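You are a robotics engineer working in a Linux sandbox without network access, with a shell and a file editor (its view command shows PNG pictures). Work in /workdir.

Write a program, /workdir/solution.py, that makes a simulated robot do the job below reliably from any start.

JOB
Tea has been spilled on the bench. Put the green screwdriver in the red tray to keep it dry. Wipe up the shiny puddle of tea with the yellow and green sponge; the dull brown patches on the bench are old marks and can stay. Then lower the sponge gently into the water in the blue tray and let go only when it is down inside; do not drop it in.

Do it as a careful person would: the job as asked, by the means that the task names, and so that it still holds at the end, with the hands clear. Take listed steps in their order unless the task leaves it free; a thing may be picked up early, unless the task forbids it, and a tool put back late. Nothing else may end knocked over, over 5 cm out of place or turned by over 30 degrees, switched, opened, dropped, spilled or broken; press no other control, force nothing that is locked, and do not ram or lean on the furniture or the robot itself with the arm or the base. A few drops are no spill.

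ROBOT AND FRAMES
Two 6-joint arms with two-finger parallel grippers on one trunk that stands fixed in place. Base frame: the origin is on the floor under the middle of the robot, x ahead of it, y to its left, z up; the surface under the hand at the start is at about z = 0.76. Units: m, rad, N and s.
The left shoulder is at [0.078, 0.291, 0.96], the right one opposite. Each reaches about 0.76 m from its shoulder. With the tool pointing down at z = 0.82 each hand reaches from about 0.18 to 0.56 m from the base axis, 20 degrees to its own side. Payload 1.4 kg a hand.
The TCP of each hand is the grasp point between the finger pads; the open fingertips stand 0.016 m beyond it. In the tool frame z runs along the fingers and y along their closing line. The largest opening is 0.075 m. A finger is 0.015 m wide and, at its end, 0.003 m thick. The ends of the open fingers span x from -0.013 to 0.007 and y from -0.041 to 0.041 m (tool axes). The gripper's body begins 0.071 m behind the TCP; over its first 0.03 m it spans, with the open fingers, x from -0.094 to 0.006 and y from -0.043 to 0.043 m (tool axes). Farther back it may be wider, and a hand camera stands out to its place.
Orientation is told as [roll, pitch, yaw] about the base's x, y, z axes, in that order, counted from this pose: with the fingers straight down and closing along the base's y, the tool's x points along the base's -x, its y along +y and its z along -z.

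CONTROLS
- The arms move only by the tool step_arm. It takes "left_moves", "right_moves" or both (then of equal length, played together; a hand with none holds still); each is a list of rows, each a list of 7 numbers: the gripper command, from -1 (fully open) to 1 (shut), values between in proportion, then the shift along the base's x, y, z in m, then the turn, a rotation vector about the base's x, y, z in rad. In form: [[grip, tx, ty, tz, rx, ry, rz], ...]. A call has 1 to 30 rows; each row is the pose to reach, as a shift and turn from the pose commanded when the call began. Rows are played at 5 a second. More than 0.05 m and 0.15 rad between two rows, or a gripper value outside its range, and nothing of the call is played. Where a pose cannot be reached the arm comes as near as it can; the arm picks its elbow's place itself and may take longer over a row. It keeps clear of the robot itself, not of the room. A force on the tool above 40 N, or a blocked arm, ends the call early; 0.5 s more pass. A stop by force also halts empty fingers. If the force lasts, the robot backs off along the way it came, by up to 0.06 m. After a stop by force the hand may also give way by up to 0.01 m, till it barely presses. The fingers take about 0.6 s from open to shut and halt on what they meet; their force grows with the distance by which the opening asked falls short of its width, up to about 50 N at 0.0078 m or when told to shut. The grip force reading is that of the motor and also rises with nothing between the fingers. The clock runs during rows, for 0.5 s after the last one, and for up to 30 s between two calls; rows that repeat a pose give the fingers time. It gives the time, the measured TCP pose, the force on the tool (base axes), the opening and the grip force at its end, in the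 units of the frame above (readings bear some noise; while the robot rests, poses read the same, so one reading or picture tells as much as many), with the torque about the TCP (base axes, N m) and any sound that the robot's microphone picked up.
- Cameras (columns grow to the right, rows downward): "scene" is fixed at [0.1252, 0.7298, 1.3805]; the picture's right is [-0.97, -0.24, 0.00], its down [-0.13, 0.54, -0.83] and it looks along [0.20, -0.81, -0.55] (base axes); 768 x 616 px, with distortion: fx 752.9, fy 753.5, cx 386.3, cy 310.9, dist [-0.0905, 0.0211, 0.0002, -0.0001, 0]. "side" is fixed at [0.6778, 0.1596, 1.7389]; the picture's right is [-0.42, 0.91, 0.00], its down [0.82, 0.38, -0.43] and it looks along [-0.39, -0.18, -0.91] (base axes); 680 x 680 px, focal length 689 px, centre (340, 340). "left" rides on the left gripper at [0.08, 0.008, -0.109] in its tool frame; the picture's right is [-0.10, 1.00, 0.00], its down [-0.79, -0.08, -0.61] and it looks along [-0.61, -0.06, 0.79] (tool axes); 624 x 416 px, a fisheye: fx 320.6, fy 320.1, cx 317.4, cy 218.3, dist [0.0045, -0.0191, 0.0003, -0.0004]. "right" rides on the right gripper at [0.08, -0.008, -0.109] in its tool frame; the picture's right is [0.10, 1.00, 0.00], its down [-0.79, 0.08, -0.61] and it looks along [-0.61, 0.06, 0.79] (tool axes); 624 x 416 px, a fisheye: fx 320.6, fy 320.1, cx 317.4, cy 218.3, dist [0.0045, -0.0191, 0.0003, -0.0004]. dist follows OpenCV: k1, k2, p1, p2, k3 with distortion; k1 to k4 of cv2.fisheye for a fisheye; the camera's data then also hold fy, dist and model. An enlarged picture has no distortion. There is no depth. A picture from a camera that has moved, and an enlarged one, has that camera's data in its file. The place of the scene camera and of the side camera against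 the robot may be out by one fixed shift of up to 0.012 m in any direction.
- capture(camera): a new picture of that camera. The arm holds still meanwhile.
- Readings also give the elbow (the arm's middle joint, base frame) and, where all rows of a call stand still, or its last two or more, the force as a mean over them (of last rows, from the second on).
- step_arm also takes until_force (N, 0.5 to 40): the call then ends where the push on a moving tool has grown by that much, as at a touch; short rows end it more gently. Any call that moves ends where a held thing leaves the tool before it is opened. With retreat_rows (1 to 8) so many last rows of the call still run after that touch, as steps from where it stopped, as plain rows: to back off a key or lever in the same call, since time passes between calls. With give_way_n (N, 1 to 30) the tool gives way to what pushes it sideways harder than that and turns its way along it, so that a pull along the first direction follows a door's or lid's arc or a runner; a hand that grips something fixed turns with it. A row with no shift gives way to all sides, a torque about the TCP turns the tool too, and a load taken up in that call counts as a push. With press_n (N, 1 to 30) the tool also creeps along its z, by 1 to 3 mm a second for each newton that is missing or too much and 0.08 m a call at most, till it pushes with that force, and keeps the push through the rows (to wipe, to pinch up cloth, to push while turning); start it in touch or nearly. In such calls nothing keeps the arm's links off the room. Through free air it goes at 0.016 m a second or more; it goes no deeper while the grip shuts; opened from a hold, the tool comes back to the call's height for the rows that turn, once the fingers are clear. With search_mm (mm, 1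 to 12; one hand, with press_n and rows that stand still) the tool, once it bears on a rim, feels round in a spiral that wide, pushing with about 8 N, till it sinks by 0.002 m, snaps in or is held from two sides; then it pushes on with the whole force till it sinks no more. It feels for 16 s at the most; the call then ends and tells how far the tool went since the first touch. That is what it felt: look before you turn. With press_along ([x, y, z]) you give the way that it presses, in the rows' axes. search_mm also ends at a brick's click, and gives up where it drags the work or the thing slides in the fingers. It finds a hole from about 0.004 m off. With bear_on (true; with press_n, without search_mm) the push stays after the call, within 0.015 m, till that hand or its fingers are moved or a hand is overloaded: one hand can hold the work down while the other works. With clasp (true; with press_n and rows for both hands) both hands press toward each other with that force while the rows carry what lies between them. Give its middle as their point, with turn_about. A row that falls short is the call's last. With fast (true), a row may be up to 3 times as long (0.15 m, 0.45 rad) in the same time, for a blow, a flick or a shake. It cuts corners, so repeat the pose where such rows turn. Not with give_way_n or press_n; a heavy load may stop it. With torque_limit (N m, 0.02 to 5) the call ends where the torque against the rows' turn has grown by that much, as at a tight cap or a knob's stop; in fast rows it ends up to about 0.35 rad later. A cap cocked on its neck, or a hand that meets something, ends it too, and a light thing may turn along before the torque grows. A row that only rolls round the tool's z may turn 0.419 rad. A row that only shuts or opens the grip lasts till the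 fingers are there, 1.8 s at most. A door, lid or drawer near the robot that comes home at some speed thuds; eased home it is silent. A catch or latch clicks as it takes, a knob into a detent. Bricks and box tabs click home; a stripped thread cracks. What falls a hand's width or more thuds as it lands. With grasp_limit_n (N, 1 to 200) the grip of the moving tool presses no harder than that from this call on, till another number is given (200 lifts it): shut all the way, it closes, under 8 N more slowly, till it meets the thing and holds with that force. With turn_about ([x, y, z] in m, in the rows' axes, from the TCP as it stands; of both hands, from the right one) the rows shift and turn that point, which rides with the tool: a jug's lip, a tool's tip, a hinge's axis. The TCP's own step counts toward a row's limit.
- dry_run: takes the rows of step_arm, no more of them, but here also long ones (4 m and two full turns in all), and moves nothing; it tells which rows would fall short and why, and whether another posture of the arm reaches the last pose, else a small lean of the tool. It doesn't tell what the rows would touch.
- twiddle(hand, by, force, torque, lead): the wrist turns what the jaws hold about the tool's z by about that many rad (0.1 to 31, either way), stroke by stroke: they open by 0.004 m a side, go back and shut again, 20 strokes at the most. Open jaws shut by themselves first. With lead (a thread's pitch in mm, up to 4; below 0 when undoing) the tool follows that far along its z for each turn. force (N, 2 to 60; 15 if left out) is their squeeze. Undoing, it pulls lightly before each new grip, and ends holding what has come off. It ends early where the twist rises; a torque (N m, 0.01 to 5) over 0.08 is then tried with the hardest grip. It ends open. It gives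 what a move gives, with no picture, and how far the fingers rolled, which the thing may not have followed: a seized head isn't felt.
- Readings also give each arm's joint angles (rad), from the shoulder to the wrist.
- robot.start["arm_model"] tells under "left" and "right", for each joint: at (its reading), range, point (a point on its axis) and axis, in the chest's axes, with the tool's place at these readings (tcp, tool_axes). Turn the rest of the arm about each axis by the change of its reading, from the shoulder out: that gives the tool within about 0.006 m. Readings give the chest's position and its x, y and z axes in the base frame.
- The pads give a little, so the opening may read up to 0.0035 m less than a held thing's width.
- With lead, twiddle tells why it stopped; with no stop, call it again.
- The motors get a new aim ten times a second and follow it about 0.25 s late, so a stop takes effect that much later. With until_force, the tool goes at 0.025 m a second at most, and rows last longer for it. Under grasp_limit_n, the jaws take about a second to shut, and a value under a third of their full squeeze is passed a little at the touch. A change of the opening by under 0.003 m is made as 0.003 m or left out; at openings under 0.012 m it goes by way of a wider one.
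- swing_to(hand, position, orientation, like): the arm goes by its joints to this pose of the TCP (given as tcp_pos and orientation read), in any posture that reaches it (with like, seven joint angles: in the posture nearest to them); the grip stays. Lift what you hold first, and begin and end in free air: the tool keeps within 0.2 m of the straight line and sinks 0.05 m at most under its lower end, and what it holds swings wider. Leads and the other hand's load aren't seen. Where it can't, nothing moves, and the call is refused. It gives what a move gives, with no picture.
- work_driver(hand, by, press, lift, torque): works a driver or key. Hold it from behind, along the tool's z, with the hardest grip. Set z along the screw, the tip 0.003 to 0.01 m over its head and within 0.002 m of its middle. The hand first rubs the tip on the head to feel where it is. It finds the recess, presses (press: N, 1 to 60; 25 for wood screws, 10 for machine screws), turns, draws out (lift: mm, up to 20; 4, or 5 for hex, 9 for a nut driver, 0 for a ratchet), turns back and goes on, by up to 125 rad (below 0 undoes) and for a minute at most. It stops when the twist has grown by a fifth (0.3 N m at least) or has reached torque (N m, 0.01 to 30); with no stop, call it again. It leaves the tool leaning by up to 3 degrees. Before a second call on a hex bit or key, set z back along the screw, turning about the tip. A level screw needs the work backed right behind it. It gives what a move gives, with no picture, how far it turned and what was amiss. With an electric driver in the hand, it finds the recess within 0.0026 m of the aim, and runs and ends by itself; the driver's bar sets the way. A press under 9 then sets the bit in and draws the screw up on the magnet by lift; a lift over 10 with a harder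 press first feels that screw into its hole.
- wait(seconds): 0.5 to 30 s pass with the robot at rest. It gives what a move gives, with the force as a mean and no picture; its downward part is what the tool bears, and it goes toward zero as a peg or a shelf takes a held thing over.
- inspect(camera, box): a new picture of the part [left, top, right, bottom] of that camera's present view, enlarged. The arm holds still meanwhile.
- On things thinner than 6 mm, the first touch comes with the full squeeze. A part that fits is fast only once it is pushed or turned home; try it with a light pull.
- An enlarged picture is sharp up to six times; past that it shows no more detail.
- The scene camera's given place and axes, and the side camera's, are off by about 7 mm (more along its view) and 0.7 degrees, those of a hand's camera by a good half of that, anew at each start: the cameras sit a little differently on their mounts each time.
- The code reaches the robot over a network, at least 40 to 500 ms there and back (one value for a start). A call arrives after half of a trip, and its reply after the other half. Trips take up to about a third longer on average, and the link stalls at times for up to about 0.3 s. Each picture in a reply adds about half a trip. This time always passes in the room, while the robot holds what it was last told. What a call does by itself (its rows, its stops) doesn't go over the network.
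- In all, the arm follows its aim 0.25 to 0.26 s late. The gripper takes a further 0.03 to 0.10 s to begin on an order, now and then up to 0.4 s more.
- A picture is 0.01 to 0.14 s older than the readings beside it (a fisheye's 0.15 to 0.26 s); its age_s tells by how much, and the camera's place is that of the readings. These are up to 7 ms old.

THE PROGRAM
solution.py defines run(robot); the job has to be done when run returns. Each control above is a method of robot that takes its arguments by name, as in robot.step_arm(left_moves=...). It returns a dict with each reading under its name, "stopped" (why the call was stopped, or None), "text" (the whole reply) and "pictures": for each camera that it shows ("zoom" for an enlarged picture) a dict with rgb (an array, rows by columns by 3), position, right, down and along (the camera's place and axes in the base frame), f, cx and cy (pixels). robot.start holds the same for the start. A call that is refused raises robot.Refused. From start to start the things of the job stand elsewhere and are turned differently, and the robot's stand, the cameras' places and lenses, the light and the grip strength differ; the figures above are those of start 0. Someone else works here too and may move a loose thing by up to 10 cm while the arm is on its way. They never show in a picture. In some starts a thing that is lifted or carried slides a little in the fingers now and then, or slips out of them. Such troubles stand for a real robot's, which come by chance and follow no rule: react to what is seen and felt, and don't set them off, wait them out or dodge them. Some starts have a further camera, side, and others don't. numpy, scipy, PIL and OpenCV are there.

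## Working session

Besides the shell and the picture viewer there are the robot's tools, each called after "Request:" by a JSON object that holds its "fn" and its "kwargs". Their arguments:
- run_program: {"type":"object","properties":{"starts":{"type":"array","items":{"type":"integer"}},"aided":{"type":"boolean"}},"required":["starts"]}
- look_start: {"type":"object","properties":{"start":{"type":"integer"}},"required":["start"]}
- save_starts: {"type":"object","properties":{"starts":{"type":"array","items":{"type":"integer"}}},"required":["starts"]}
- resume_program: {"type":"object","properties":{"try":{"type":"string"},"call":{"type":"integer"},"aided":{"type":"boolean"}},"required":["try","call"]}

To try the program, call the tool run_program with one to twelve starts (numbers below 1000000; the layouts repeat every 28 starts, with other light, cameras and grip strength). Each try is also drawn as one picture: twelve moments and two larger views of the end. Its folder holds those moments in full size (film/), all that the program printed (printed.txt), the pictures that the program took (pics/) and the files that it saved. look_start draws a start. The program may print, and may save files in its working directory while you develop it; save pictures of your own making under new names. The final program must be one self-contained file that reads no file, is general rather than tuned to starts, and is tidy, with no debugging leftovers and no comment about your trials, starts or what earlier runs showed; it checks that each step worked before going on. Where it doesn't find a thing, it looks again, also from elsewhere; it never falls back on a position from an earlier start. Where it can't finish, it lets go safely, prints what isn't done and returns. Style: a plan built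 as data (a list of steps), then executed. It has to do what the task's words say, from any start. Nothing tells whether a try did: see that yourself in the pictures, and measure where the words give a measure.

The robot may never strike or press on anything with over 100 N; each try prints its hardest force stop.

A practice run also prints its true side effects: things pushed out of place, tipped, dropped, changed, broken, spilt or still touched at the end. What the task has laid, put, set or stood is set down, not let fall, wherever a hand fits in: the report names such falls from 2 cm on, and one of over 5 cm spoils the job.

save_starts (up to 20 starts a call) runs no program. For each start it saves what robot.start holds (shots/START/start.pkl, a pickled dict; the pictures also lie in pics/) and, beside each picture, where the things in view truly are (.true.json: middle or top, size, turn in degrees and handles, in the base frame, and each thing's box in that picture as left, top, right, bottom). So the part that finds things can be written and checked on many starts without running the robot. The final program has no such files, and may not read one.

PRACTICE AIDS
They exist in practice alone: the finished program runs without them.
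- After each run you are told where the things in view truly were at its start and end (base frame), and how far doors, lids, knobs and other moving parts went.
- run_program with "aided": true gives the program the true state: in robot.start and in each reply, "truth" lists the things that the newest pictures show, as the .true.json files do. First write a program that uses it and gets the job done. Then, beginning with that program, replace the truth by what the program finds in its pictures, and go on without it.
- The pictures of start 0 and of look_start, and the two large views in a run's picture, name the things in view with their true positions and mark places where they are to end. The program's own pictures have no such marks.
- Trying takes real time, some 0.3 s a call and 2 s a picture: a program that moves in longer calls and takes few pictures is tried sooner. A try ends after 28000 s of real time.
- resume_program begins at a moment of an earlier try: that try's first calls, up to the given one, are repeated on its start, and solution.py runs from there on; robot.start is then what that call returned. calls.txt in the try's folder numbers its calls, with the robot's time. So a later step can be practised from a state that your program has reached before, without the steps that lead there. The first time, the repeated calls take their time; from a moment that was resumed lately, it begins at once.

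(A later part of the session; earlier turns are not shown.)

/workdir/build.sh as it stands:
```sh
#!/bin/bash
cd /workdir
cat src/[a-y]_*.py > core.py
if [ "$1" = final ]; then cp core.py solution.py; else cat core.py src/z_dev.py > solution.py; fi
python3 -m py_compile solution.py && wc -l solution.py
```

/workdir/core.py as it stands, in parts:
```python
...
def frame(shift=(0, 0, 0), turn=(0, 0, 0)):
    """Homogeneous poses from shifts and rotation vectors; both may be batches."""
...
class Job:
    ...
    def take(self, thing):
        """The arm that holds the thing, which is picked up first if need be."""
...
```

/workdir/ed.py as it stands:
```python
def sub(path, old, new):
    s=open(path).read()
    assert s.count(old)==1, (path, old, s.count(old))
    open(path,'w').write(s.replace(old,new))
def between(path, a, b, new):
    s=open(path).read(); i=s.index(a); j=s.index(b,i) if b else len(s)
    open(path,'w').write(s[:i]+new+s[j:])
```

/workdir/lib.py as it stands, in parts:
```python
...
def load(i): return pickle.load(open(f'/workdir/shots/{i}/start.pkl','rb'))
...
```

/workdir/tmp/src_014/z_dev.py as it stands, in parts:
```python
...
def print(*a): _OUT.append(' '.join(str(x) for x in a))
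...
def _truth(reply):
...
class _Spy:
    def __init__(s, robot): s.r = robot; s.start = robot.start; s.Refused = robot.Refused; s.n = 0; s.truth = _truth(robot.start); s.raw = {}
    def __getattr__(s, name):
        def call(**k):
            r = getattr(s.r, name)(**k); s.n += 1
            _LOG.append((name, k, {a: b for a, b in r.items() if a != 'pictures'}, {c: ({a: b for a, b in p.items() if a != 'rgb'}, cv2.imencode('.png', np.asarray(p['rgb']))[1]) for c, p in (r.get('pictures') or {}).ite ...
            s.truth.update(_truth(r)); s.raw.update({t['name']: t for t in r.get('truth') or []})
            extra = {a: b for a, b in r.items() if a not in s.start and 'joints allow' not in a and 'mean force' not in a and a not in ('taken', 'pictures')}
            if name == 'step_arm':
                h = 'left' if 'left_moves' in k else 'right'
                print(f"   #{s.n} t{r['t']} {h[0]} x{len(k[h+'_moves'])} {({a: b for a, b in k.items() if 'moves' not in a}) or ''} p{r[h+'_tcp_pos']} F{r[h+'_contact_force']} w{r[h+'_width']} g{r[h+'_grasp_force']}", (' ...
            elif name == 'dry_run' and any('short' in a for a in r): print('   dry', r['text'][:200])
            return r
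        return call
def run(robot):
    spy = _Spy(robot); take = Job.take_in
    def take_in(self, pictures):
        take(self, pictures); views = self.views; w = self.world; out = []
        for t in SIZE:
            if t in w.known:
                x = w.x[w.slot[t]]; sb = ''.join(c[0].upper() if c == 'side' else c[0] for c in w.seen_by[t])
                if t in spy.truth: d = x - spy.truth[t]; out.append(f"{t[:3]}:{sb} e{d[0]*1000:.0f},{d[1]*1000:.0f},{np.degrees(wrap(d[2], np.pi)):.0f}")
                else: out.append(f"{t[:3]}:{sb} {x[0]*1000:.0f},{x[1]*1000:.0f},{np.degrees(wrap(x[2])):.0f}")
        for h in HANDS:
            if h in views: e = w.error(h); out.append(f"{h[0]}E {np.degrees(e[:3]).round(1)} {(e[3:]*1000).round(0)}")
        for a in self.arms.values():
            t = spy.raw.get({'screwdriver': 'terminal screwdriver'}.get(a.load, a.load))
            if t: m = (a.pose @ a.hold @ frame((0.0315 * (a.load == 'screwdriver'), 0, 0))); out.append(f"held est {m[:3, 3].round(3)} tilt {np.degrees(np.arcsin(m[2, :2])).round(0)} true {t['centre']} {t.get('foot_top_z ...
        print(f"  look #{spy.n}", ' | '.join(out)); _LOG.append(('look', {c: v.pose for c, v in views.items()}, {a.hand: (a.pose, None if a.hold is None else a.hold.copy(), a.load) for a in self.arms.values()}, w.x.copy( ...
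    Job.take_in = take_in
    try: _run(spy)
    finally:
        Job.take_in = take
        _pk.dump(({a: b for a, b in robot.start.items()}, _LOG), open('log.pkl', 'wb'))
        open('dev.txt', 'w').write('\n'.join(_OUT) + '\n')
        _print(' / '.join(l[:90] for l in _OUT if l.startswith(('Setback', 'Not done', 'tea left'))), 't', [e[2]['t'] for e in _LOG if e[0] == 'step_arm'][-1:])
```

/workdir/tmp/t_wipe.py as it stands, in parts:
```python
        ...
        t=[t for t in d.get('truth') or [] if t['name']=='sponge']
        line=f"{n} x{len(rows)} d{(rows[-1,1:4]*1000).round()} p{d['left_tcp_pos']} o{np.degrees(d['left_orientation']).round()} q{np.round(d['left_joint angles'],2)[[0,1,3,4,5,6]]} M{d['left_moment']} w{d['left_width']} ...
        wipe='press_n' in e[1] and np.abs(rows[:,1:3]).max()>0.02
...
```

```bash
cd /workdir; cat > mkfaults.py <<'EOF'
"""usage: mkfaults.py "{start: {...}}"  -> src/z_faults.txt, read by build.sh into the dev build"""
import sys,pickle
spec=eval(sys.argv[1]); out={}
for n,f in spec.items():
    s=pickle.load(open(f'shots/{n}/start.pkl','rb')); out[tuple(s['left_tcp_pos'][:2]+s['right_tcp_pos'][:2])]=f
open('src/z_faults.txt','w').write('_FAULTS = '+repr(out)+'\n')
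EOF
cat > tmp/edit2.py <<'EOF'
from ed import *
z='src/z_dev.py'
sub(z,"s.truth = _truth(robot.start); s.raw = {}\n","""s.truth = _truth(robot.start); s.raw = {}
    def setup(s):
        key = np.array(list(s.start['left_tcp_pos'][:2]) + list(s.start['right_tcp_pos'][:2])); s.job = None; s.count = {}
        s.fault = dict(next((f for k, f in _FAULTS.items() if np.abs(key - k).max() < 0.0006), {}))
        if s.fault: print('FAULT', s.fault)
        if s.fault.get('noside'): s.start = dict(s.start, pictures={c: p for c, p in s.start['pictures'].items() if c != 'side'})
    def inject(s, k):
        h = 'left' if 'left_moves' in k else 'right'; arm = s.job.arms[h]; rows = k[h + '_moves']
        if not arm.load: return None
        f = s.fault.get(arm.load); n = s.count[arm.load] = s.count.get(arm.load, 0) + 1
        if not f or n != f[1]: return None
        if f[0] == 'slide':
            arm.hold = frame(f[2], (0, f[3], 0)) @ arm.hold; print('INJECT slide'); return None
        s.r.step_arm(**{**k, h + '_moves': rows[:max(1, int(len(rows) * f[2]))]})
        s.r.step_arm(**{h + '_moves': [[-1, 0, 0, 0, 0, 0, 0]] * 4})
        r = dict(s.r.step_arm(**{h + '_moves': [[rows[0][0], 0, 0, 0, 0, 0, 0]] * 8})); s.n += 2
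        print('INJECT drop', r[h + '_tcp_pos']); r['stopped'] = 'the held thing left the tool'; return r
""")
sub(z,"            r = getattr(s.r, name)(**k); s.n += 1\n","            r = (name == 'step_arm' and s.inject(k)) or getattr(s.r, name)(**k); s.n += 1\n")
sub(z,"spy = _Spy(robot); take","spy = _Spy(robot); spy.setup(); take")
sub(z,"        take(self, pictures); views","        spy.job = self; take(self, pictures); views")
sub(z,"('Setback', 'Not done', 'tea left')","('Setback', 'Not done', 'tea left', 'INJECT', 'The ')")
EOF
PYTHONPATH=. python3 tmp/edit2.py; sed -i 's#cat core.py src/z_dev.py#cat core.py src/z_faults.txt src/z_dev.py#' build.sh
grep -v "^  look\|dry" runs/014_start65/dev.txt | cut -c1-110 | sed -n 1,75p; python3 tmp/t_plan3.py | cut -c1-170
```

```text
   #1 t5.3 l x7  p[0.2909, 0.3401, 0.9638] F[1.6, -0.1, 0.2] w0.075 g0.0  
   #2 t8.0 r x9  p[0.2893, -0.3228, 0.9673] F[-0.3, 2.1, 0.1] w0.075 g0.0  
Done: find the things and the puddle
   #10 t16.5 r x12  p[0.3187, -0.3188, 0.854] F[-0.1, 1.7, 2.2] w0.075 g0.1  
   #14 t21.1 r x5  p[0.3133, -0.3005, 0.8065] F[-1.2, -0.3, 2.0] w0.075 g0.2  
off [0.8 1.9 3. ]
   #18 t25.6 r x3  p[0.312, -0.3003, 0.805] F[-2.1, 0.1, 1.6] w0.036 g0.0  
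   #19 t27.6 r x5 {'until_force': 18} p[0.3128, -0.2864, 0.7878] F[1.0, -1.3, 1.1] w0.036 g0.1  
   #20 t29.7 r x6 {'press_n': 2, 'press_along': [0, 0, -1]} p[0.3127, -0.2855, 0.7797] F[-0.1, -0.5, 1.8] w0.0
touch [ 2.  0. -4.]
   #21 t32.8 r x8 {'grasp_limit_n': 35} p[0.3121, -0.2861, 0.7791] F[-1.7, 0.6, 1.7] w0.017 g32.1  
   #22 t35.2 r x8  p[0.3059, -0.2852, 0.8582] F[0.1, -0.3, -3.0] w0.017 g32.0  
   #26 t42.4 r x19  p[0.6128, -0.0126, 0.8759] F[-14.4, -6.9, -1.3] w0.017 g32.1  
   #30 t47.0 r x6  p[0.6057, 0.0121, 0.838] F[3.8, 1.2, 0.6] w0.017 g32.1  
   #34 t54.0 r x19 {'press_n': 2, 'press_along': [0, 0, -1]} p[0.61, 0.015, 0.8019] F[-8.6, -4.7, 3.9] w0.017 
   #35 t56.3 r x7 {'press_n': 2, 'press_along': [0, 0, -1]} p[0.6131, 0.017, 0.802] F[-1.6, -1.8, 3.5] w0.017 
touch [7. 1. 6.]
   #39 t60.5 r x4  p[0.6157, 0.0206, 0.8052] F[0.2, 0.2, 4.6] w0.0299 g0.0  
   #40 t63.8 r x12  p[0.581, 0.0005, 0.8718] F[2.1, 0.6, -2.1] w0.03 g0.1  
   #44 t70.3 r x14  p[0.2947, -0.3239, 0.9997] F[3.1, 0.4, 1.4] w0.075 g0.0  
Done: put the screwdriver in the red tray
   #52 t80.4 l x13  p[0.3381, 0.1918, 0.8575] F[-1.7, 2.6, 0.9] w0.075 g0.1  
   #56 t85.0 l x5  p[0.3629, 0.2064, 0.8182] F[-1.0, -1.4, 2.2] w0.075 g0.1  
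off [1.2 4.3 3.2]
   #60 t89.2 l x3  p[0.3612, 0.2114, 0.8141] F[-0.7, -0.2, 2.6] w0.075 g0.1  
off [0.2 0.8 0.8]
   #64 t94.6 l x7 {'until_force': 18} p[0.3754, 0.2228, 0.7828] F[-2.4, 0.8, 2.3] w0.075 g0.0  
off [3.9 1.5 1.8]
   #68 t101.0 l x8 {'grasp_limit_n': 7} p[0.3758, 0.2228, 0.783] F[-2.4, 1.1, 0.9] w0.054 g3.8  
   #69 t103.5 l x8  p[0.374, 0.2248, 0.862] F[-0.7, -1.5, -2.2] w0.054 g4.1  
strokes [[[0.403, 0.063], [0.432, -0.045]], [[0.412, 0.066], [0.442, -0.043]]] 15.0 0.35476107271446383
   #73 t109.9 l x10  p[0.3868, 0.0483, 0.8774] F[-1.5, 1.8, -0.3] w0.0537 g4.2  
   #77 t114.4 l x6  p[0.3852, 0.0494, 0.8347] F[2.5, -1.9, 1.1] w0.0537 g4.0  
   #78 t119.7 l x22 {'press_n': 2, 'press_along': [0, 0, -1]} p[0.3875, 0.0476, 0.7817] F[-1.4, 1.0, 4.8] w0.0
   #79 t121.5 l x5 {'press_n': 2, 'press_along': [0, 0, -1]} p[0.3876, 0.0476, 0.7809] F[-1.3, 1.2, 5.9] w0.05
touch [ 5. -2. -2.]
   #80 t125.4 l x15 {'press_n': 2, 'press_along': [0, 0, -1]} p[0.4142, -0.0487, 0.7805] F[-3.1, 7.2, 4.0] w0.
lag [ -2. -11.]
   #81 t127.4 l x6 {'press_n': 2, 'press_along': [0, 0, -1]} p[0.416, -0.0515, 0.7786] F[0.9, -4.0, 6.0] w0.05
   #82 t130.1 l x9  p[0.4027, -0.0414, 0.8418] F[-0.5, 0.5, -2.7] w0.0537 g4.2  
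   #83 t131.8 l x4  p[0.4029, -0.043, 0.8686] F[0.5, -0.4, -1.9] w0.0537 g4.6  
   #84 t133.9 l x6  p[0.3937, 0.0468, 0.8734] F[2.4, -3.5, -0.9] w0.0537 g4.0  
   #85 t139.1 l x22 {'press_n': 2, 'press_along': [0, 0, -1]} p[0.3951, 0.0466, 0.8136] F[0.9, -0.8, 2.1] w0.0
   #86 t143.0 l x15 {'press_n': 2, 'press_along': [0, 0, -1]} p[0.3966, 0.0455, 0.7813] F[-1.8, -0.3, 4.3] w0.
   #87 t144.8 l x5 {'press_n': 2, 'press_along': [0, 0, -1]} p[0.3972, 0.045, 0.7805] F[-1.4, 0.9, 3.9] w0.053
touch [ 5. -7. -2.]
   #88 t148.4 l x14 {'press_n': 2, 'press_along': [0, 0, -1]} p[0.425, -0.0462, 0.7804] F[-2.2, 5.6, 2.9] w0.0
lag [ -3. -11.]
   #89 t150.5 l x6 {'press_n': 2, 'press_along': [0, 0, -1]} p[0.4265, -0.0501, 0.7796] F[1.8, -4.8, 4.3] w0.0
   #90 t153.2 l x9  p[0.4131, -0.0389, 0.8419] F[0.1, 0.0, -3.2] w0.0537 g4.5  
   #91 t154.8 l x4  p[0.4137, -0.0399, 0.8676] F[0.0, -0.1, -2.2] w0.0537 g4.0  
   #93 t158.1 l x10  p[0.4075, 0.1333, 0.8766] F[2.6, -3.8, 0.3] w0.0537 g4.7  
seen 1.0
tea left cm2 0.0
Done: wipe up the tea with the sponge
   #98 t165.0 l x13  p[0.6719, 0.2013, 0.8813] F[-9.0, 1.4, -0.6] w0.0537 g4.2  
   #102 t169.6 l x6  p[0.6695, 0.2045, 0.8444] F[-1.7, -1.0, 1.3] w0.0537 g4.9  
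   #106 t177.3 l x21 {'press_n': 2, 'press_along': [0, 0, -1]} p[0.6746, 0.2044, 0.7891] F[-2.7, -0.4, 3.0] w0
touch [ 4. -2. -5.]
   #110 t182.2 l x4  p[0.6748, 0.2036, 0.7903] F[0.3, 0.2, -0.5] w0.0747 g0.0  
   #111 t185.5 l x12  p[0.6406, 0.2149, 0.8632] F[0.5, -0.2, -2.3] w0.0747 g0.1  
   #115 t192.2 l x12  p[0.2997, 0.3429, 0.9887] F[-1.0, 0.4, -0.5] w0.0747 g0.2  
Done: lower the sponge into the water in the blue tray
   #120 t197.3 r x3  p[0.2897, -0.3363, 0.9728] F[-0.5, -0.6, 1.8] w0.075 g0.0  
Done: draw the hands clear and check the trays
 0 | r lean 32 eg 2.73 tilt   6, 12 e 1.07 0.92 in 30 free 24 c  2.5  1s | l lean  0 eg 2.22 tilt   0,  0 e 1.60 1.45 in 21 free 29 c  0.7  0s
 1 | r lean 32 eg 2.53 tilt  -0,  0 e 1.11 0.95 in 33 free 27 c  0.7  1s | l lean 30 eg 1.68 tilt   0,  0 e 1.37 1.21 in 27 free 23 c  0.5  1s
 2 | r lean 18 eg 2.09 tilt   0,-24 e 1.03 0.86 in 33 free 28 c  2.3  1s | l lean 36 eg 1.87 tilt -12, -0 e 1.12 1.00 in 21 free 19 c  3.8  0s
 3 | r lean 32 eg 2.53 tilt  -0,-24 e 1.19 1.07 in 21 free 27 c  2.0  1s | l lean 36 eg 2.45 tilt   0, -0 e 1.27 1.11 in 26 free 22 c  0.9  0s
 4 | r lean 32 eg 2.45 tilt   6, 12 e 1.10 0.96 in 23 free 20 c  2.8  1s | l lean 36 eg 1.70 tilt   0, -0 e 1.35 1.21 in 26 free 22 c  0.6  0s
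 5 | l lean 18 eg 1.67 tilt  -0,-12 e 1.32 1.16 in 33 free 31 c  0.3  1s | l lean  0 eg 2.09 tilt   0,  0 e 1.13 0.93 in 26 free 24 c  1.4  1s
 6 | r lean 32 eg 2.38 tilt  -0,-24 e 1.19 1.07 in 21 free 27 c  2.0  1s | l lean 30 eg 2.39 tilt  -0,  0 e 1.36 1.20 in 36 free 23 c  0.5  0s
 7 | l lean 18 eg 1.85 tilt  -0,-12 e 1.32 1.16 in 33 free 31 c  0.3  1s | l lean 12 eg 2.60 tilt  -0,  0 e 1.27 1.08 in 27 free 24 c  0.7  0s
 8 | r lean 32 eg 2.83 tilt   0,  0 e 1.34 1.20 in 30 free 33 c -0.1  1s | l lean  0 eg 2.52 tilt   0,  0 e 1.43 1.27 in 36 free 24 c  0.3  0s
 9 | r lean 32 eg 2.40 tilt   6, 12 e 1.10 0.96 in 23 free 20 c  2.8  1s | l lean 36 eg 2.37 tilt  -6, -0 e 1.07 0.92 in 28 free 22 c  2.6  0s
10 | r lean 18 eg 2.53 tilt   0, 24 e 1.07 0.90 in 33 free 28 c  2.0  1s | l lean 36 eg 2.45 tilt   0, -0 e 1.30 1.15 in 22 free 27 c  0.8  0s
11 | r lean  0 eg 2.40 tilt  -0, 24 e 1.32 1.19 in 18 free 16 c  2.3  1s | l lean 30 eg 2.45 tilt  -0,  0 e 1.37 1.22 in 21 free 27 c  0.7  1s
12 | r lean  0 eg 2.59 tilt   0,-24 e 1.32 1.20 in 17 free 17 c  2.3  1s | l lean 12 eg 2.23 tilt  -0,  0 e 1.40 1.22 in 26 free 24 c  0.4  1s
13 | r lean 32 eg 2.35 tilt   6, 12 e 1.10 0.96 in 23 free 20 c  2.8  1s | l lean 30 eg 2.48 tilt  -0,  0 e 1.29 1.12 in 26 free 23 c  0.7  0s
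14 | r lean 18 eg 2.53 tilt  -0, 24 e 1.04 0.87 in 33 free 28 c  2.3  1s | l lean 22 eg 2.19 tilt   0, -0 e 1.43 1.27 in 36 free 24 c  0.3  1s
15 | r lean  0 eg 2.29 tilt  -0, 24 e 1.17 1.03 in 18 free 16 c  2.7  1s | l lean 22 eg 2.23 tilt   0, -0 e 1.51 1.36 in 22 free 43 c  0.7  1s
16 | r lean  0 eg 2.08 tilt  -0, 24 e 1.20 1.07 in 22 free 12 c  3.3  1s | l lean  0 eg 2.39 tilt   0,  0 e 1.60 1.45 in 36 free 24 c  0.3  0s
17 | l lean 32 eg 1.59 tilt   0,  0 e 1.33 1.20 in 33 free 27 c -0.0  1s | l lean  0 eg 2.21 tilt   0,  0 e 1.39 1.23 in 36 free 24 c  0.3  0s
18 | r lean  0 eg 2.34 tilt   0,-24 e 1.11 0.96 in 17 free 15 c  3.1  0s | l lean 36 eg 2.32 tilt   0, -0 e 1.16 0.99 in 21 free 27 c  1.3  0s
19 | r lean  0 eg 2.47 tilt   0, 12 e 1.16 0.99 in 25 free 23 c  1.5  1s | l lean  0 eg 2.46 tilt   0,  0 e 1.47 1.31 in 36 free 24 c  0.3  0s
20 | r lean 32 eg 2.57 tilt   0,  0 e 1.11 0.95 in 33 free 27 c  0.7  1s | l lean 36 eg 2.56 tilt   0, -0 e 1.25 1.10 in 21 free 27 c  1.0  0s
21 | r lean  0 eg 2.58 tilt   0,-24 e 1.23 1.10 in 17 free 15 c  2.7  0s | l lean 22 eg 2.59 tilt   0, -0 e 1.35 1.18 in 22 free 28 c  0.7  0s
22 | r lean 32 eg 2.66 tilt  -0,-24 e 1.16 1.03 in 21 free 27 c  2.1  1s | l lean 30 eg 2.33 tilt  -0,  0 e 1.43 1.28 in 36 free 23 c  0.5  1s
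23 | l lean 32 eg 1.35 tilt  -0, 36 e 1.05 0.95 in 16 free  8 c  4.7  0s | l lean 36 eg 2.45 tilt   0, -0 e 1.29 1.14 in 27 free 22 c  0.8  0s
24 | r lean 18 eg 2.51 tilt   0, 24 e 1.26 1.12 in 33 free 28 c  1.1  1s | l lean 22 eg 2.11 tilt   0, -0 e 1.31 1.14 in 26 free 24 c  0.6  1s
25 | r lean 18 eg 2.45 tilt  -0,-24 e 1.09 0.93 in 17 free 12 c  3.7  1s | l lean  0 eg 2.06 tilt   0,  0 e 1.41 1.25 in 26 free 24 c  0.6  0s
26 | r lean 18 eg 2.59 tilt   0, 24 e 1.24 1.10 in 33 free 28 c  1.1  1s | l lean 36 eg 2.50 tilt   0, -0 e 1.34 1.20 in 36 free 22 c  0.6  0s
27 | r lean 18 eg 2.31 tilt   0, 24 e 1.07 0.90 in 33 free 28 c  2.0  1s | l lean 12 eg 2.15 tilt  -0,  0 e 1.28 1.10 in 27 free 24 c  0.7  0s
```

Request:
{"fn": "save_starts", "kwargs": {"starts": [1000,2003,5017,10021,50044,99991,123456,250007,400013,500002,654321,777777,888001,900019,999998,31337]}}

```text
shots/1000: start.pkl, pics/000_scene.true.json, pics/000_right.true.json, pics/000_left.true.json, pics/000_side.true.json
shots/2003: start.pkl, pics/000_scene.true.json, pics/000_right.true.json, pics/000_left.true.json, pics/000_side.true.json
shots/5017: start.pkl, pics/000_scene.true.json, pics/000_right.true.json, pics/000_left.true.json, pics/000_side.true.json
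shots/10021: start.pkl, pics/000_scene.true.json, pics/000_right.true.json, pics/000_left.true.json, pics/000_side.true.json
shots/50044: start.pkl, pics/000_scene.true.json, pics/000_right.true.json, pics/000_left.true.json, pics/000_side.true.json
shots/99991: start.pkl, pics/000_scene.true.json, pics/000_right.true.json, pics/000_left.true.json, pics/000_side.true.json
shots/123456: start.pkl, pics/000_scene.true.json, pics/000_right.true.json, pics/000_left.true.json, pics/000_side.true.json
shots/250007: start.pkl, pics/000_scene.true.json, pics/000_right.true.json, pics/000_left.true.json, pics/000_side.true.json
shots/400013: start.pkl, pics/000_scene.true.json, pics/000_right.true.json, pics/000_left.true.json, pics/000_side.true.json
shots/500002: start.pkl, pics/000_scene.true.json, pics/000_right.true.json, pics/000_left.true.json, pics/000_side.true.json
shots/654321: start.pkl, pics/000_scene.true.json, pics/000_right.true.json, pics/000_left.true.json, pics/000_side.true.json
shots/777777: start.pkl, pics/000_scene.true.json, pics/000_right.true.json, pics/000_left.true.json, pics/000_side.true.json
shots/888001: start.pkl, pics/000_scene.true.json, pics/000_right.true.json, pics/000_left.true.json, pics/000_side.true.json
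shots/900019: start.pkl, pics/000_scene.true.json, pics/000_right.true.json, pics/000_left.true.json, pics/000_side.true.json
shots/999998: start.pkl, pics/000_scene.true.json, pics/000_right.true.json, pics/000_left.true.json, pics/000_side.true.json
shots/31337: start.pkl, pics/000_scene.true.json, pics/000_right.true.json, pics/000_left.true.json, pics/000_side.true.json
```

```bash
cd /workdir; python3 mkfaults.py "{
72:{'screwdriver':('drop',1,0.8),'sponge':('drop',2,0.6)},
73:{'screwdriver':('drop',2,0.45),'sponge':('drop',10,0.5),'noside':1},
74:{'screwdriver':('drop',2,0.75),'sponge':('drop',19,0.6)},
75:{'screwdriver':('drop',3,0.3),'sponge':('drop',20,0.3),'noside':1},
76:{'screwdriver':('slide',2,(0.008,0,-0.004),0.25),'sponge':('slide',2,(0.012,0,-0.006),0.2),'noside':1},
77:{'screwdriver':('slide',2,(-0.008,0,-0.004),-0.25),'sponge':('slide',18,(-0.015,0,-0.008),-0.25)},
78:{'noside':1}}"; ./build.sh
```

```text
1417 solution.py
```

Request:
{"fn": "run_program", "kwargs": {"starts": [72,73,74,75,76,77,78], "aided": true}}

```text
start 72: the program ran to its end; ended at 241 s after 179 calls; force stops 0; side effects: none; picture: runs/016_start72/film.png
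truly, at the start (base frame, m): terminal screwdriver middle [0.268, -0.102, 0.768], turned 162.0 degrees; tray reject top [0.537, 0.051, 0.763], turned -5.0 degrees; sponge middle [0.276, 0.262, 0.776]; TO TEST tray middle [0.459, 0.266, 0.78], turned -79.0 degrees; lead plug middle [0.328, -0.081, 0.764], turned to 0.0 degrees (shut 0.0, open 75.0); lead cable middle [0.341, -0.132, 0.763], turned to -0.0 degrees (shut 0.0, open 75.0); output lead middle [0.358, -0.167, 0.763], turned -141.0 degrees; rubber band middle [0.371, -0.179, 0.761], turned -90.0 degrees; crimping pliers middle [0.467, -0.12, 0.766], turned 12.0 degrees; wire offcut middle [0.341, -0.226, 0.761], turned -90.0 degrees; wire offcut middle [0.352, -0.226, 0.761], turned -90.0 degrees; crimping pliers handle middle [0.471, -0.148, 0.766], turned to 0.0 degrees (shut 0.0, open 32.0); wire offcut middle [0.329, -0.241, 0.761], turned -90.0 degrees; lead plug middle [0.365, -0.25, 0.764], turned to -0.1 degrees (shut 0.0, open 75.0); wire offcut middle [0.317, -0.262, 0.761], turned -90.0 degrees; REJECT tray middle [0.537, 0.051, 0.78], turned -5.0 degrees
truly, at the end (base frame, m): terminal screwdriver middle [0.564, 0.039, 0.772], turned -31.0 degrees; tray reject top [0.535, 0.048, 0.763], turned -5.0 degrees; sponge middle [0.459, 0.269, 0.78]; TO TEST tray middle [0.459, 0.266, 0.78], turned -79.0 degrees; wire offcut middle [0.31, -0.305, 0.761], turned -90.0 degrees; wired led driver middle [0.336, -0.406, 0.77], turned 16.0 degrees; lead plug middle [0.351, -0.287, 0.764], turned to -0.1 degrees (shut 0.0, open 75.0); terminal release button middle [0.335, -0.431, 0.779], slid to -0.0 (shut 0.0, open 0.002); lead cable middle [0.373, -0.335, 0.763], turned to -0.1 degrees (shut 0.0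, open 75.0); wire offcut middle [0.317, -0.262, 0.761], turned -90.0 degrees; wired led driver middle [0.305, -0.427, 0.77], turned 16.0 degrees; lead plug middle [0.375, -0.37, 0.764], turned to -0.0 degrees (shut 0.0, open 75.0); lead cable middle [0.378, -0.302, 0.763], turned to -0.1 degrees (shut 0.0, open 75.0); terminal release button middle [0.304, -0.452, 0.779], slid to -0.0 (shut 0.0, open 0.002); output lead middle [0.391, -0.339, 0.762], turned -153.0 degrees; wired led driver middle [0.269, -0.438, 0.77], turned 16.0 degrees
truly, parts that move: lead plug turns from 0 (shut) to 75 (open) degrees: 0 at the start, 0 to 0 on the way, 0 at the end; lead cable turns from 0 (shut) to 75 (open) degrees: -0 at the start, -0 to -0 on the way, -0 at the end; crimping pliers handle turns from 0 (shut) to 32 (open) degrees: 0 at the start, 0 to 0 on the way, 0 at the end; lead plug turns from 0 (shut) to 75 (open) degrees: -0.1 at the start, -0.1 to -0.1 on the way, -0.1 at the end; lead plug turns from 0 (shut) to 75 (open) degrees: -0.1 at the start, -0.1 to -0.1 on the way, -0.1 at the end; terminal release button slides from 0 (shut) to 2 (open) mm: -0 at the start, -0 to -0 on the way, -0 at the end; lead cable turns from 0 (shut) to 75 (open) degrees: -0.1 at the start, -0.1 to -0.1 on the way, -0.1 at the end; lead plug turns from 0 (shut) to 75 (open) degrees: -0 at the start, -0 to -0 on the way, -0 at the end
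INJECT drop [0.2898, -0.1081, 0.845] / Setback: the screwdriver is not in the fingers / INJECT drop [0.2986, 0.1658, 0.8704] / Setback: the sponge is not in the fingers / tea left cm2 0.0 t [239.9]

start 73: the program ran to its end; ended at 203 s after 121 calls; force stops 0; side effects: sponge was dropped, not set down; picture: runs/016_start73/film.png
truly, at the start (base frame, m): terminal screwdriver middle [0.246, -0.169, 0.768], turned -112.0 degrees; tray reject top [0.54, -0.01, 0.763], turned 0.0 degrees; sponge middle [0.279, 0.169, 0.776]; TO TEST tray middle [0.482, 0.211, 0.78], turned -76.0 degrees; lead plug middle [0.328, -0.131, 0.764], turned to 0.0 degrees (shut 0.0, open 75.0); lead cable middle [0.341, -0.182, 0.763], turned to -0.0 degrees (shut 0.0, open 75.0); output lead middle [0.358, -0.217, 0.763], turned -141.0 degrees; rubber band middle [0.371, -0.229, 0.761], turned -90.0 degrees; crimping pliers middle [0.467, -0.17, 0.766], turned 12.0 degrees; wire offcut middle [0.341, -0.276, 0.761], turned -90.0 degrees; wire offcut middle [0.352, -0.276, 0.761], turned -90.0 degrees; wire offcut middle [0.329, -0.291, 0.761], turned -90.0 degrees; crimping pliers handle middle [0.471, -0.198, 0.766], turned to 0.0 degrees (shut 0.0, open 32.0); wire offcut middle [0.317, -0.312, 0.761], turned -90.0 degrees; lead plug middle [0.365, -0.3, 0.764], turned to -0.1 degrees (shut 0.0, open 75.0); REJECT tray middle [0.54, -0.01, 0.78], turned 0.0 degrees
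truly, at the end (base frame, m): terminal screwdriver middle [0.57, -0.019, 0.772], turned -44.0 degrees; tray reject top [0.54, -0.011, 0.763], turned 1.0 degrees; sponge middle [0.35, -0.034, 0.776]; TO TEST tray middle [0.482, 0.211, 0.78], turned -76.0 degrees; wire offcut middle [0.317, -0.312, 0.761], turned -90.0 degrees; wire offcut middle [0.31, -0.355, 0.761], turned -90.0 degrees; wire offcut middle [0.329, -0.291, 0.761], turned -90.0 degrees; lead plug middle [0.351, -0.337, 0.764], turned to -0.1 degrees (shut 0.0, open 75.0); wire offcut middle [0.341, -0.276, 0.761], turned -90.0 degrees; lead plug middle [0.365, -0.3, 0.764], turned to -0.1 degrees (shut 0.0, open 75.0); wire offcut middle [0.352, -0.276, 0.761], turned -90.0 degrees; lead cable middle [0.378, -0.352, 0.763], turned to -0.1 degrees (shut 0.0, open 75.0); lead cable middle [0.373, -0.385, 0.763], turned to -0.1 degrees (shut 0.0, open 75.0); output lead middle [0.399, -0.347, 0.762], turned -10.0 degrees; output lead middle [0.391, -0.389, 0.762], turned -153.0 degrees; output lead middle [0.358, -0.217, 0.763], turned -141.0 degrees
truly, parts that move: lead plug turns from 0 (shut) to 75 (open) degrees: 0 at the start, 0 to 0 on the way, 0 at the end; lead cable turns from 0 (shut) to 75 (open) degrees: -0 at the start, -0 to -0 on the way, -0 at the end; crimping pliers handle turns from 0 (shut) to 32 (open) degrees: 0 at the start, 0 to 0 on the way, 0 at the end; lead plug turns from 0 (shut) to 75 (open) degrees: -0.1 at the start, -0.1 to -0.1 on the way, -0.1 at the end; lead plug turns from 0 (shut) to 75 (open) degrees: -0.1 at the start, -0.1 to -0.1 on the way, -0.1 at the end; lead cable turns from 0 (shut) to 75 (open) degrees: -0.1 at the start, -0.1 to -0.1 on the way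, -0.1 at the end; lead cable turns from 0 (shut) to 75 (open) degrees: -0.1 at the start, -0.1 to -0.1 on the way, -0.1 at the end; lead plug turns from 0 (shut) to 75 (open) degrees: -0 at the start, -0 to -0 on the way, -0 at the end
INJECT drop [0.269, -0.1199, 0.8477] / Setback: the screwdriver is not in the fingers / INJECT drop [0.3378, -0.0374, 0.8696] / Setback: the sponge is not in the fingers / Setback: neither hand can take the sponge to the blue tray / Setback: neither hand can take the sponge to the blue tray / Setback: neither hand can take the sponge to the blue tray / Setback: neither hand can take the sponge to the blue tray / Setback: neither hand can take the sponge to the blue tray / Not done: wipe up the tea with the sponge / Not done: lower the sponge into the water in the blue tray / Not done: draw the hands clear and check the trays t [166.2]

start 74: the program ran to its end; ended at 393 s after 320 calls; force stops 0; side effects: sponge was dropped, not set down; screwdriver green was dropped, not set down; terminal screwdriver was let fall 9 cm into its place; picture: runs/016_start74/film.png
truly, at the start (base frame, m): terminal screwdriver middle [0.312, -0.251, 0.768], turned 29.0 degrees; tray reject top [0.59, -0.01, 0.763], turned 0.0 degrees; sponge middle [0.425, 0.201, 0.776]; TO TEST tray middle [0.647, 0.209, 0.78], turned 48.0 degrees; lead plug middle [0.378, -0.131, 0.764], turned to 0.0 degrees (shut 0.0, open 75.0); lead cable middle [0.391, -0.182, 0.763], turned to -0.0 degrees (shut 0.0, open 75.0); output lead middle [0.408, -0.217, 0.763], turned -141.0 degrees; rubber band middle [0.421, -0.229, 0.761], turned -90.0 degrees; wire offcut middle [0.39, -0.277, 0.761], turned -90.0 degrees; wire offcut middle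 [0.402, -0.276, 0.761], turned -90.0 degrees; wire offcut middle [0.379, -0.291, 0.761], turned -90.0 degrees; wire offcut middle [0.367, -0.312, 0.761], turned -90.0 degrees; lead plug middle [0.415, -0.301, 0.764], turned to -0.1 degrees (shut 0.0, open 75.0); crimping pliers middle [0.517, -0.17, 0.766], turned 12.0 degrees; crimping pliers handle middle [0.521, -0.198, 0.766], turned to 0.0 degrees (shut 0.0, open 32.0); lead plug middle [0.401, -0.337, 0.764], turned to -0.1 degrees (shut 0.0, open 75.0)
truly, at the end (base frame, m): terminal screwdriver middle [0.597, 0.006, 0.772], turned 126.0 degrees; tray reject top [0.59, -0.01, 0.763], turned 0.0 degrees; sponge middle [0.525, 0.127, 0.792]; TO TEST tray middle [0.647, 0.209, 0.78], turned 48.0 degrees; wire offcut middle [0.36, -0.356, 0.761], turned -90.0 degrees; wire offcut middle [0.367, -0.312, 0.761], turned -90.0 degrees; wire offcut middle [0.379, -0.291, 0.761], turned -90.0 degrees; lead plug middle [0.401, -0.337, 0.764], turned to -0.1 degrees (shut 0.0, open 75.0); wire offcut middle [0.39, -0.277, 0.761], turned -90.0 degrees; wire offcut middle [0.402, -0.276, 0.761], turned -90.0 degrees; lead plug middle [0.415, -0.301, 0.764], turned to -0.1 degrees (shut 0.0, open 75.0); lead cable middle [0.428, -0.352, 0.763], turned to -0.1 degrees (shut 0.0, open 75.0); wired led driver middle [0.319, -0.488, 0.77], turned 16.0 degrees; lead cable middle [0.423, -0.385, 0.763], turned to -0.1 degrees (shut 0.0, open 75.0); wired led driver middle [0.386, -0.456, 0.77], turned 16.0 degrees; wired led driver middle [0.355, -0.477, 0.77], turned 16.0 degrees
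truly, parts that move: lead plug turns from 0 (shut) to 75 (open) degrees: 0 at the start, 0 to 0 on the way, 0 at the end; lead cable turns from 0 (shut) to 75 (open) degrees: -0 at the start, -0 to -0 on the way, -0 at the end; lead plug turns from 0 (shut) to 75 (open) degrees: -0.1 at the start, -0.1 to -0.1 on the way, -0.1 at the end; crimping pliers handle turns from 0 (shut) to 32 (open) degrees: 0 at the start, 0 to 0 on the way, 0 at the end; lead plug turns from 0 (shut) to 75 (open) degrees: -0.1 at the start, -0.1 to -0.1 on the way, -0.1 at the end; lead cable turns from 0 (shut) to 75 (open) degrees: -0.1 at the start, -0.1 to -0.1 on the way, -0.1 at the end; lead cable turns from 0 (shut) to 75 (open) degrees: -0.1 at the start, -0.1 to -0.1 on the way, -0.1 at the end; lead cable turns from 0 (shut) to 75 (open) degrees: -0 at the start, -0 to -0 on the way, -0 at the end
INJECT drop [0.5244, -0.0726, 0.8684] / Setback: the screwdriver is not in the fingers / The screwdriver lies in the red tray where no hand fits; it is left there. / tea left cm2 0.0 / INJECT drop [0.5249, 0.1726, 0.8813] / Setback: the sponge is not in the fingers / Setback: cannot see the sponge / Setback: cannot see the sponge / Setback: cannot see the sponge / Setback: cannot see the sponge / Setback: cannot see the sponge / Not done: lower the sponge into the water in the blue tray / Not done: draw the hands clear and check the trays t [391.7]

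start 75: the program ran to its end; ended at 179 s after 114 calls; force stops 0; side effects: screwdriver green was dropped, not set down; terminal screwdriver was let fall 7 cm into its place; picture: runs/016_start75/film.png
truly, at the start (base frame, m): terminal screwdriver middle [0.288, -0.267, 0.768], turned -47.0 degrees; tray reject top [0.507, -0.012, 0.763], turned 175.0 degrees; sponge middle [0.275, 0.207, 0.776]; TO TEST tray middle [0.471, 0.214, 0.78], turned -82.0 degrees; lead plug middle [0.328, -0.131, 0.764], turned to 0.0 degrees (shut 0.0, open 75.0); lead cable middle [0.341, -0.182, 0.763], turned to -0.0 degrees (shut 0.0, open 75.0); output lead middle [0.358, -0.217, 0.763], turned -141.0 degrees; rubber band middle [0.371, -0.229, 0.761], turned -90.0 degrees; crimping pliers middle [0.467, -0.17, 0.766], turned 12.0 degrees; wire offcut middle [0.341, -0.276, 0.761], turned -90.0 degrees; wire offcut middle [0.352, -0.276, 0.761], turned -90.0 degrees; crimping pliers handle middle [0.471, -0.198, 0.766], turned to 0.0 degrees (shut 0.0, open 32.0); wire offcut middle [0.329, -0.291, 0.761], turned -90.0 degrees; lead plug middle [0.365, -0.3, 0.764], turned to -0.1 degrees (shut 0.0, open 75.0); wire offcut middle [0.317, -0.312, 0.761], turned -90.0 degrees; REJECT tray middle [0.507, -0.012, 0.78], turned 175.0 degrees
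truly, at the end (base frame, m): terminal screwdriver middle [0.546, 0.035, 0.772], turned 2.0 degrees; tray reject top [0.507, -0.012, 0.763], turned 175.0 degrees; sponge middle [0.471, 0.236, 0.78]; TO TEST tray middle [0.471, 0.214, 0.78], turned -82.0 degrees; wire offcut middle [0.317, -0.312, 0.761], turned -90.0 degrees; wire offcut middle [0.31, -0.355, 0.761], turned -90.0 degrees; wire offcut middle [0.329, -0.291, 0.761], turned -90.0 degrees; lead plug middle [0.351, -0.337, 0.764], turned to -0.1 degrees (shut 0.0, open 75.0); wire offcut middle [0.341, -0.276, 0.761], turned -90.0 degrees; lead plug middle [0.365, -0.3, 0.764], turned to -0.1 degrees (shut 0.0, open 75.0); wire offcut middle [0.352, -0.276, 0.761], turned -90.0 degrees; lead cable middle [0.378, -0.352, 0.763], turned to -0.1 degrees (shut 0.0, open 75.0); lead cable middle [0.373, -0.385, 0.763], turned to -0.1 degrees (shut 0.0, open 75.0); output lead middle [0.399, -0.347, 0.762], turned -10.0 degrees; output lead middle [0.391, -0.389, 0.762], turned -153.0 degrees; rubber band middle [0.371, -0.229, 0.761], turned -90.0 degrees
truly, parts that move: lead plug turns from 0 (shut) to 75 (open) degrees: 0 at the start, 0 to 0 on the way, 0 at the end; lead cable turns from 0 (shut) to 75 (open) degrees: -0 at the start, -0 to -0 on the way, -0 at the end; crimping pliers handle turns from 0 (shut) to 32 (open) degrees: 0 at the start, 0 to 0 on the way, 0 at the end; lead plug turns from 0 (shut) to 75 (open) degrees: -0.1 at the start, -0.1 to -0.1 on the way, -0.1 at the end; lead plug turns from 0 (shut) to 75 (open) degrees: -0.1 at the start, -0.1 to -0.1 on the way, -0.1 at the end; lead cable turns from 0 (shut) to 75 (open) degrees: -0.1 at the start, -0.1 to -0.1 on the way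, -0.1 at the end; lead cable turns from 0 (shut) to 75 (open) degrees: -0.1 at the start, -0.1 to -0.1 on the way, -0.1 at the end; lead plug turns from 0 (shut) to 75 (open) degrees: -0 at the start, -0 to -0 on the way, -0 at the end
INJECT drop [0.4773, 0.006, 0.8676] / Setback: the screwdriver is not in the fingers / The screwdriver lies in the red tray where no hand fits; it is left there. / tea left cm2 0.0 / INJECT drop [0.2697, 0.1223, 0.8783] / Setback: the sponge is not in the fingers t [178.3]

start 76: the program ran to its end; ended at 145 s after 102 calls; force stops 0; side effects: none; picture: runs/016_start76/film.png
truly, at the start (base frame, m): terminal screwdriver middle [0.29, -0.332, 0.768], turned 61.0 degrees; tray reject top [0.625, -0.079, 0.763], turned 2.0 degrees; sponge middle [0.361, 0.166, 0.776]; TO TEST tray middle [0.639, 0.164, 0.78], turned -95.0 degrees; lead plug middle [0.378, -0.181, 0.764], turned to 0.0 degrees (shut 0.0, open 75.0); lead cable middle [0.391, -0.232, 0.763], turned to -0.0 degrees (shut 0.0, open 75.0); output lead middle [0.408, -0.267, 0.763], turned -141.0 degrees; rubber band middle [0.421, -0.279, 0.761], turned -90.0 degrees; wire offcut middle [0.39, -0.327, 0.761], turned -90.0 degrees; wire offcut middle [0.402, -0.326, 0.761], turned -90.0 degrees; wire offcut middle [0.379, -0.341, 0.761], turned -90.0 degrees; crimping pliers middle [0.517, -0.22, 0.766], turned 12.0 degrees; wire offcut middle [0.367, -0.362, 0.761], turned -90.0 degrees; lead plug middle [0.415, -0.351, 0.764], turned to -0.1 degrees (shut 0.0, open 75.0); crimping pliers handle middle [0.521, -0.248, 0.766], turned to 0.0 degrees (shut 0.0, open 32.0); lead plug middle [0.401, -0.387, 0.764], turned to -0.1 degrees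 (shut 0.0, open 75.0)
truly, at the end (base frame, m): terminal screwdriver middle [0.642, -0.093, 0.772], turned 2.0 degrees; tray reject top [0.624, -0.08, 0.763], turned 2.0 degrees; sponge middle [0.661, 0.153, 0.78]; TO TEST tray middle [0.639, 0.164, 0.78], turned -95.0 degrees; wire offcut middle [0.367, -0.362, 0.761], turned -90.0 degrees; wire offcut middle [0.379, -0.341, 0.761], turned -90.0 degrees; wire offcut middle [0.39, -0.327, 0.761], turned -90.0 degrees; wire offcut middle [0.36, -0.406, 0.761], turned -90.0 degrees; wire offcut middle [0.402, -0.326, 0.761], turned -90.0 degrees; lead plug middle [0.401, -0.387, 0.764], turned to -0.1 degrees (shut 0.0, open 75.0); lead plug middle [0.415, -0.351, 0.764], turned to -0.1 degrees (shut 0.0, open 75.0); output lead middle [0.408, -0.267, 0.763], turned -141.0 degrees; lead cable middle [0.391, -0.232, 0.763], turned to -0.0 degrees (shut 0.0, open 75.0); rubber band middle [0.421, -0.279, 0.761], turned -90.0 degrees; lead cable middle [0.428, -0.402, 0.763], turned to -0.1 degrees (shut 0.0, open 75.0); lead plug middle [0.378, -0.181, 0.764], turned to 0.0 degrees (shut 0.0, open 75.0)
truly, parts that move: lead plug turns from 0 (shut) to 75 (open) degrees: 0 at the start, 0 to 0 on the way, 0 at the end; lead cable turns from 0 (shut) to 75 (open) degrees: -0 at the start, -0 to -0 on the way, -0 at the end; lead plug turns from 0 (shut) to 75 (open) degrees: -0.1 at the start, -0.1 to -0.1 on the way, -0.1 at the end; crimping pliers handle turns from 0 (shut) to 32 (open) degrees: 0 at the start, 0 to 0 on the way, 0 at the end; lead plug turns from 0 (shut) to 75 (open) degrees: -0.1 at the start, -0.1 to -0.1 on the way, -0.1 at the end; lead cable turns from 0 (shut) to 75 (open) degrees: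 -0 at the start, -0 to -0 on the way, -0 at the end; lead cable turns from 0 (shut) to 75 (open) degrees: -0.1 at the start, -0.1 to -0.1 on the way, -0.1 at the end; lead plug turns from 0 (shut) to 75 (open) degrees: -0.1 at the start, -0.1 to 0 on the way, 0 at the end
INJECT slide / INJECT slide / tea left cm2 0.0 t [144.6]

start 77: the program ran to its end; ended at 154 s after 116 calls; force stops 0; side effects: none; picture: runs/016_start77/film.png
truly, at the start (base frame, m): terminal screwdriver middle [0.247, -0.228, 0.768], turned 43.0 degrees; tray reject top [0.54, 0.04, 0.763], turned 0.0 degrees; sponge middle [0.323, 0.248, 0.776]; TO TEST tray middle [0.576, 0.265, 0.78], turned 107.0 degrees; lead plug middle [0.328, -0.081, 0.764], turned to 0.0 degrees (shut 0.0, open 75.0); lead cable middle [0.341, -0.132, 0.763], turned to -0.0 degrees (shut 0.0, open 75.0); output lead middle [0.358, -0.167, 0.763], turned -141.0 degrees; rubber band middle [0.371, -0.179, 0.761], turned -90.0 degrees; wire offcut middle [0.34, -0.227, 0.761], turned -90.0 degrees; wire offcut middle [0.352, -0.226, 0.761], turned -90.0 degrees; wire offcut middle [0.329, -0.241, 0.761], turned -90.0 degrees; crimping pliers middle [0.467, -0.12, 0.766], turned 12.0 degrees; wire offcut middle [0.317, -0.262, 0.761], turned -90.0 degrees; lead plug middle [0.365, -0.251, 0.764], turned to -0.1 degrees (shut 0.0, open 75.0); crimping pliers handle middle [0.471, -0.148, 0.766], turned to 0.0 degrees (shut 0.0, open 32.0); lead plug middle [0.351, -0.287, 0.764], turned to -0.1 degrees (shut 0.0, open 75.0)
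truly, at the end (base frame, m): terminal screwdriver middle [0.523, 0.051, 0.772], turned 139.0 degrees; tray reject top [0.538, 0.037, 0.763], turned 0.0 degrees; sponge middle [0.58, 0.277, 0.78]; TO TEST tray middle [0.576, 0.265, 0.78], turned 107.0 degrees; wire offcut middle [0.31, -0.306, 0.761], turned -90.0 degrees; wired led driver middle [0.336, -0.406, 0.77], turned 16.0 degrees; lead plug middle [0.351, -0.287, 0.764], turned to -0.1 degrees (shut 0.0, open 75.0); terminal release button middle [0.335, -0.431, 0.779], slid to -0.0 (shut 0.0, open 0.002); wire offcut middle [0.317, -0.262, 0.761], turned -90.0 degrees; lead cable middle [0.373, -0.335, 0.763], turned to -0.1 degrees (shut 0.0, open 75.0); wired led driver middle [0.305, -0.427, 0.77], turned 16.0 degrees; lead plug middle [0.375, -0.37, 0.764], turned to -0.0 degrees (shut 0.0, open 75.0); lead cable middle [0.378, -0.302, 0.763], turned to -0.1 degrees (shut 0.0, open 75.0); terminal release button middle [0.304, -0.452, 0.779], slid to -0.0 (shut 0.0, open 0.002); wired led driver middle [0.269, -0.438, 0.77], turned 16.0 degrees; output lead middle [0.391, -0.339, 0.762], turned -153.0 degrees
truly, parts that move: lead plug turns from 0 (shut) to 75 (open) degrees: 0 at the start, 0 to 0 on the way, 0 at the end; lead cable turns from 0 (shut) to 75 (open) degrees: -0 at the start, -0 to -0 on the way, -0 at the end; lead plug turns from 0 (shut) to 75 (open) degrees: -0.1 at the start, -0.1 to -0.1 on the way, -0.1 at the end; crimping pliers handle turns from 0 (shut) to 32 (open) degrees: 0 at the start, 0 to 0 on the way, 0 at the end; lead plug turns from 0 (shut) to 75 (open) degrees: -0.1 at the start, -0.1 to -0.1 on the way, -0.1 at the end; lead cable turns from 0 (shut) to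 75 (open) degrees: -0.1 at the start, -0.1 to -0.1 on the way, -0.1 at the end; terminal release button slides from 0 (shut) to 2 (open) mm: -0 at the start, -0 to -0 on the way, -0 at the end; lead plug turns from 0 (shut) to 75 (open) degrees: -0 at the start, -0 to -0 on the way, -0 at the end
INJECT slide / tea left cm2 0.0 / INJECT slide t [153.3]

start 78: the program ran to its end; ended at 162 s after 103 calls; force stops 0; side effects: none; picture: runs/016_start78/film.png
truly, at the start (base frame, m): terminal screwdriver middle [0.317, -0.302, 0.768], turned 152.0 degrees; tray reject top [0.575, 0.015, 0.763], turned -4.0 degrees; sponge middle [0.368, 0.201, 0.776]; TO TEST tray middle [0.603, 0.21, 0.78], turned -12.0 degrees; lead plug middle [0.378, -0.131, 0.764], turned to 0.0 degrees (shut 0.0, open 75.0); lead cable middle [0.391, -0.182, 0.763], turned to -0.0 degrees (shut 0.0, open 75.0); output lead middle [0.408, -0.217, 0.763], turned -141.0 degrees; rubber band middle [0.421, -0.229, 0.761], turned -90.0 degrees; wire offcut middle [0.39, -0.277, 0.761], turned -90.0 degrees; wire offcut middle [0.402, -0.276, 0.761], turned -90.0 degrees; wire offcut middle [0.379, -0.291, 0.761], turned -90.0 degrees; wire offcut middle [0.367, -0.312, 0.761], turned -90.0 degrees; lead plug middle [0.415, -0.301, 0.764], turned to -0.1 degrees (shut 0.0, open 75.0); crimping pliers middle [0.517, -0.17, 0.766], turned 12.0 degrees; crimping pliers handle middle [0.521, -0.198, 0.766], turned to 0.0 degrees (shut 0.0, open 32.0); lead plug middle [0.401, -0.337, 0.764], turned to -0.1 degrees (shut 0.0, open 75.0)
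truly, at the end (base frame, m): terminal screwdriver middle [0.562, 0.036, 0.772], turned 145.0 degrees; tray reject top [0.57, 0.011, 0.763], turned -4.0 degrees; sponge middle [0.6, 0.213, 0.78]; TO TEST tray middle [0.603, 0.21, 0.78], turned -12.0 degrees; wire offcut middle [0.36, -0.356, 0.761], turned -90.0 degrees; wire offcut middle [0.367, -0.312, 0.761], turned -90.0 degrees; wire offcut middle [0.379, -0.291, 0.761], turned -90.0 degrees; lead plug middle [0.401, -0.337, 0.764], turned to -0.1 degrees (shut 0.0, open 75.0); wire offcut middle [0.39, -0.277, 0.761], turned -90.0 degrees; wire offcut middle [0.402, -0.276, 0.761], turned -90.0 degrees; lead plug middle [0.415, -0.301, 0.764], turned to -0.1 degrees (shut 0.0, open 75.0); lead cable middle [0.428, -0.352, 0.763], turned to -0.1 degrees (shut 0.0, open 75.0); lead cable middle [0.423, -0.385, 0.763], turned to -0.1 degrees (shut 0.0, open 75.0); wired led driver middle [0.386, -0.456, 0.77], turned 16.0 degrees; output lead middle [0.408, -0.217, 0.763], turned -141.0 degrees; wired led driver middle [0.355, -0.477, 0.77], turned 16.0 degrees
truly, parts that move: lead plug turns from 0 (shut) to 75 (open) degrees: 0 at the start, 0 to 0 on the way, 0 at the end; lead cable turns from 0 (shut) to 75 (open) degrees: -0 at the start, -0 to -0 on the way, -0 at the end; lead plug turns from 0 (shut) to 75 (open) degrees: -0.1 at the start, -0.1 to -0.1 on the way, -0.1 at the end; crimping pliers handle turns from 0 (shut) to 32 (open) degrees: 0 at the start, 0 to 0 on the way, 0 at the end; lead plug turns from 0 (shut) to 75 (open) degrees: -0.1 at the start, -0.1 to -0.1 on the way, -0.1 at the end; lead cable turns from 0 (shut) to 75 (open) degrees: -0.1 at the start, -0.1 to -0.1 on the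 way, -0.1 at the end; lead cable turns from 0 (shut) to 75 (open) degrees: -0.1 at the start, -0.1 to -0.1 on the way, -0.1 at the end; lead cable turns from 0 (shut) to 75 (open) degrees: -0 at the start, -0 to -0 on the way, -0 at the end
tea left cm2 0.0 t [161.4]
```

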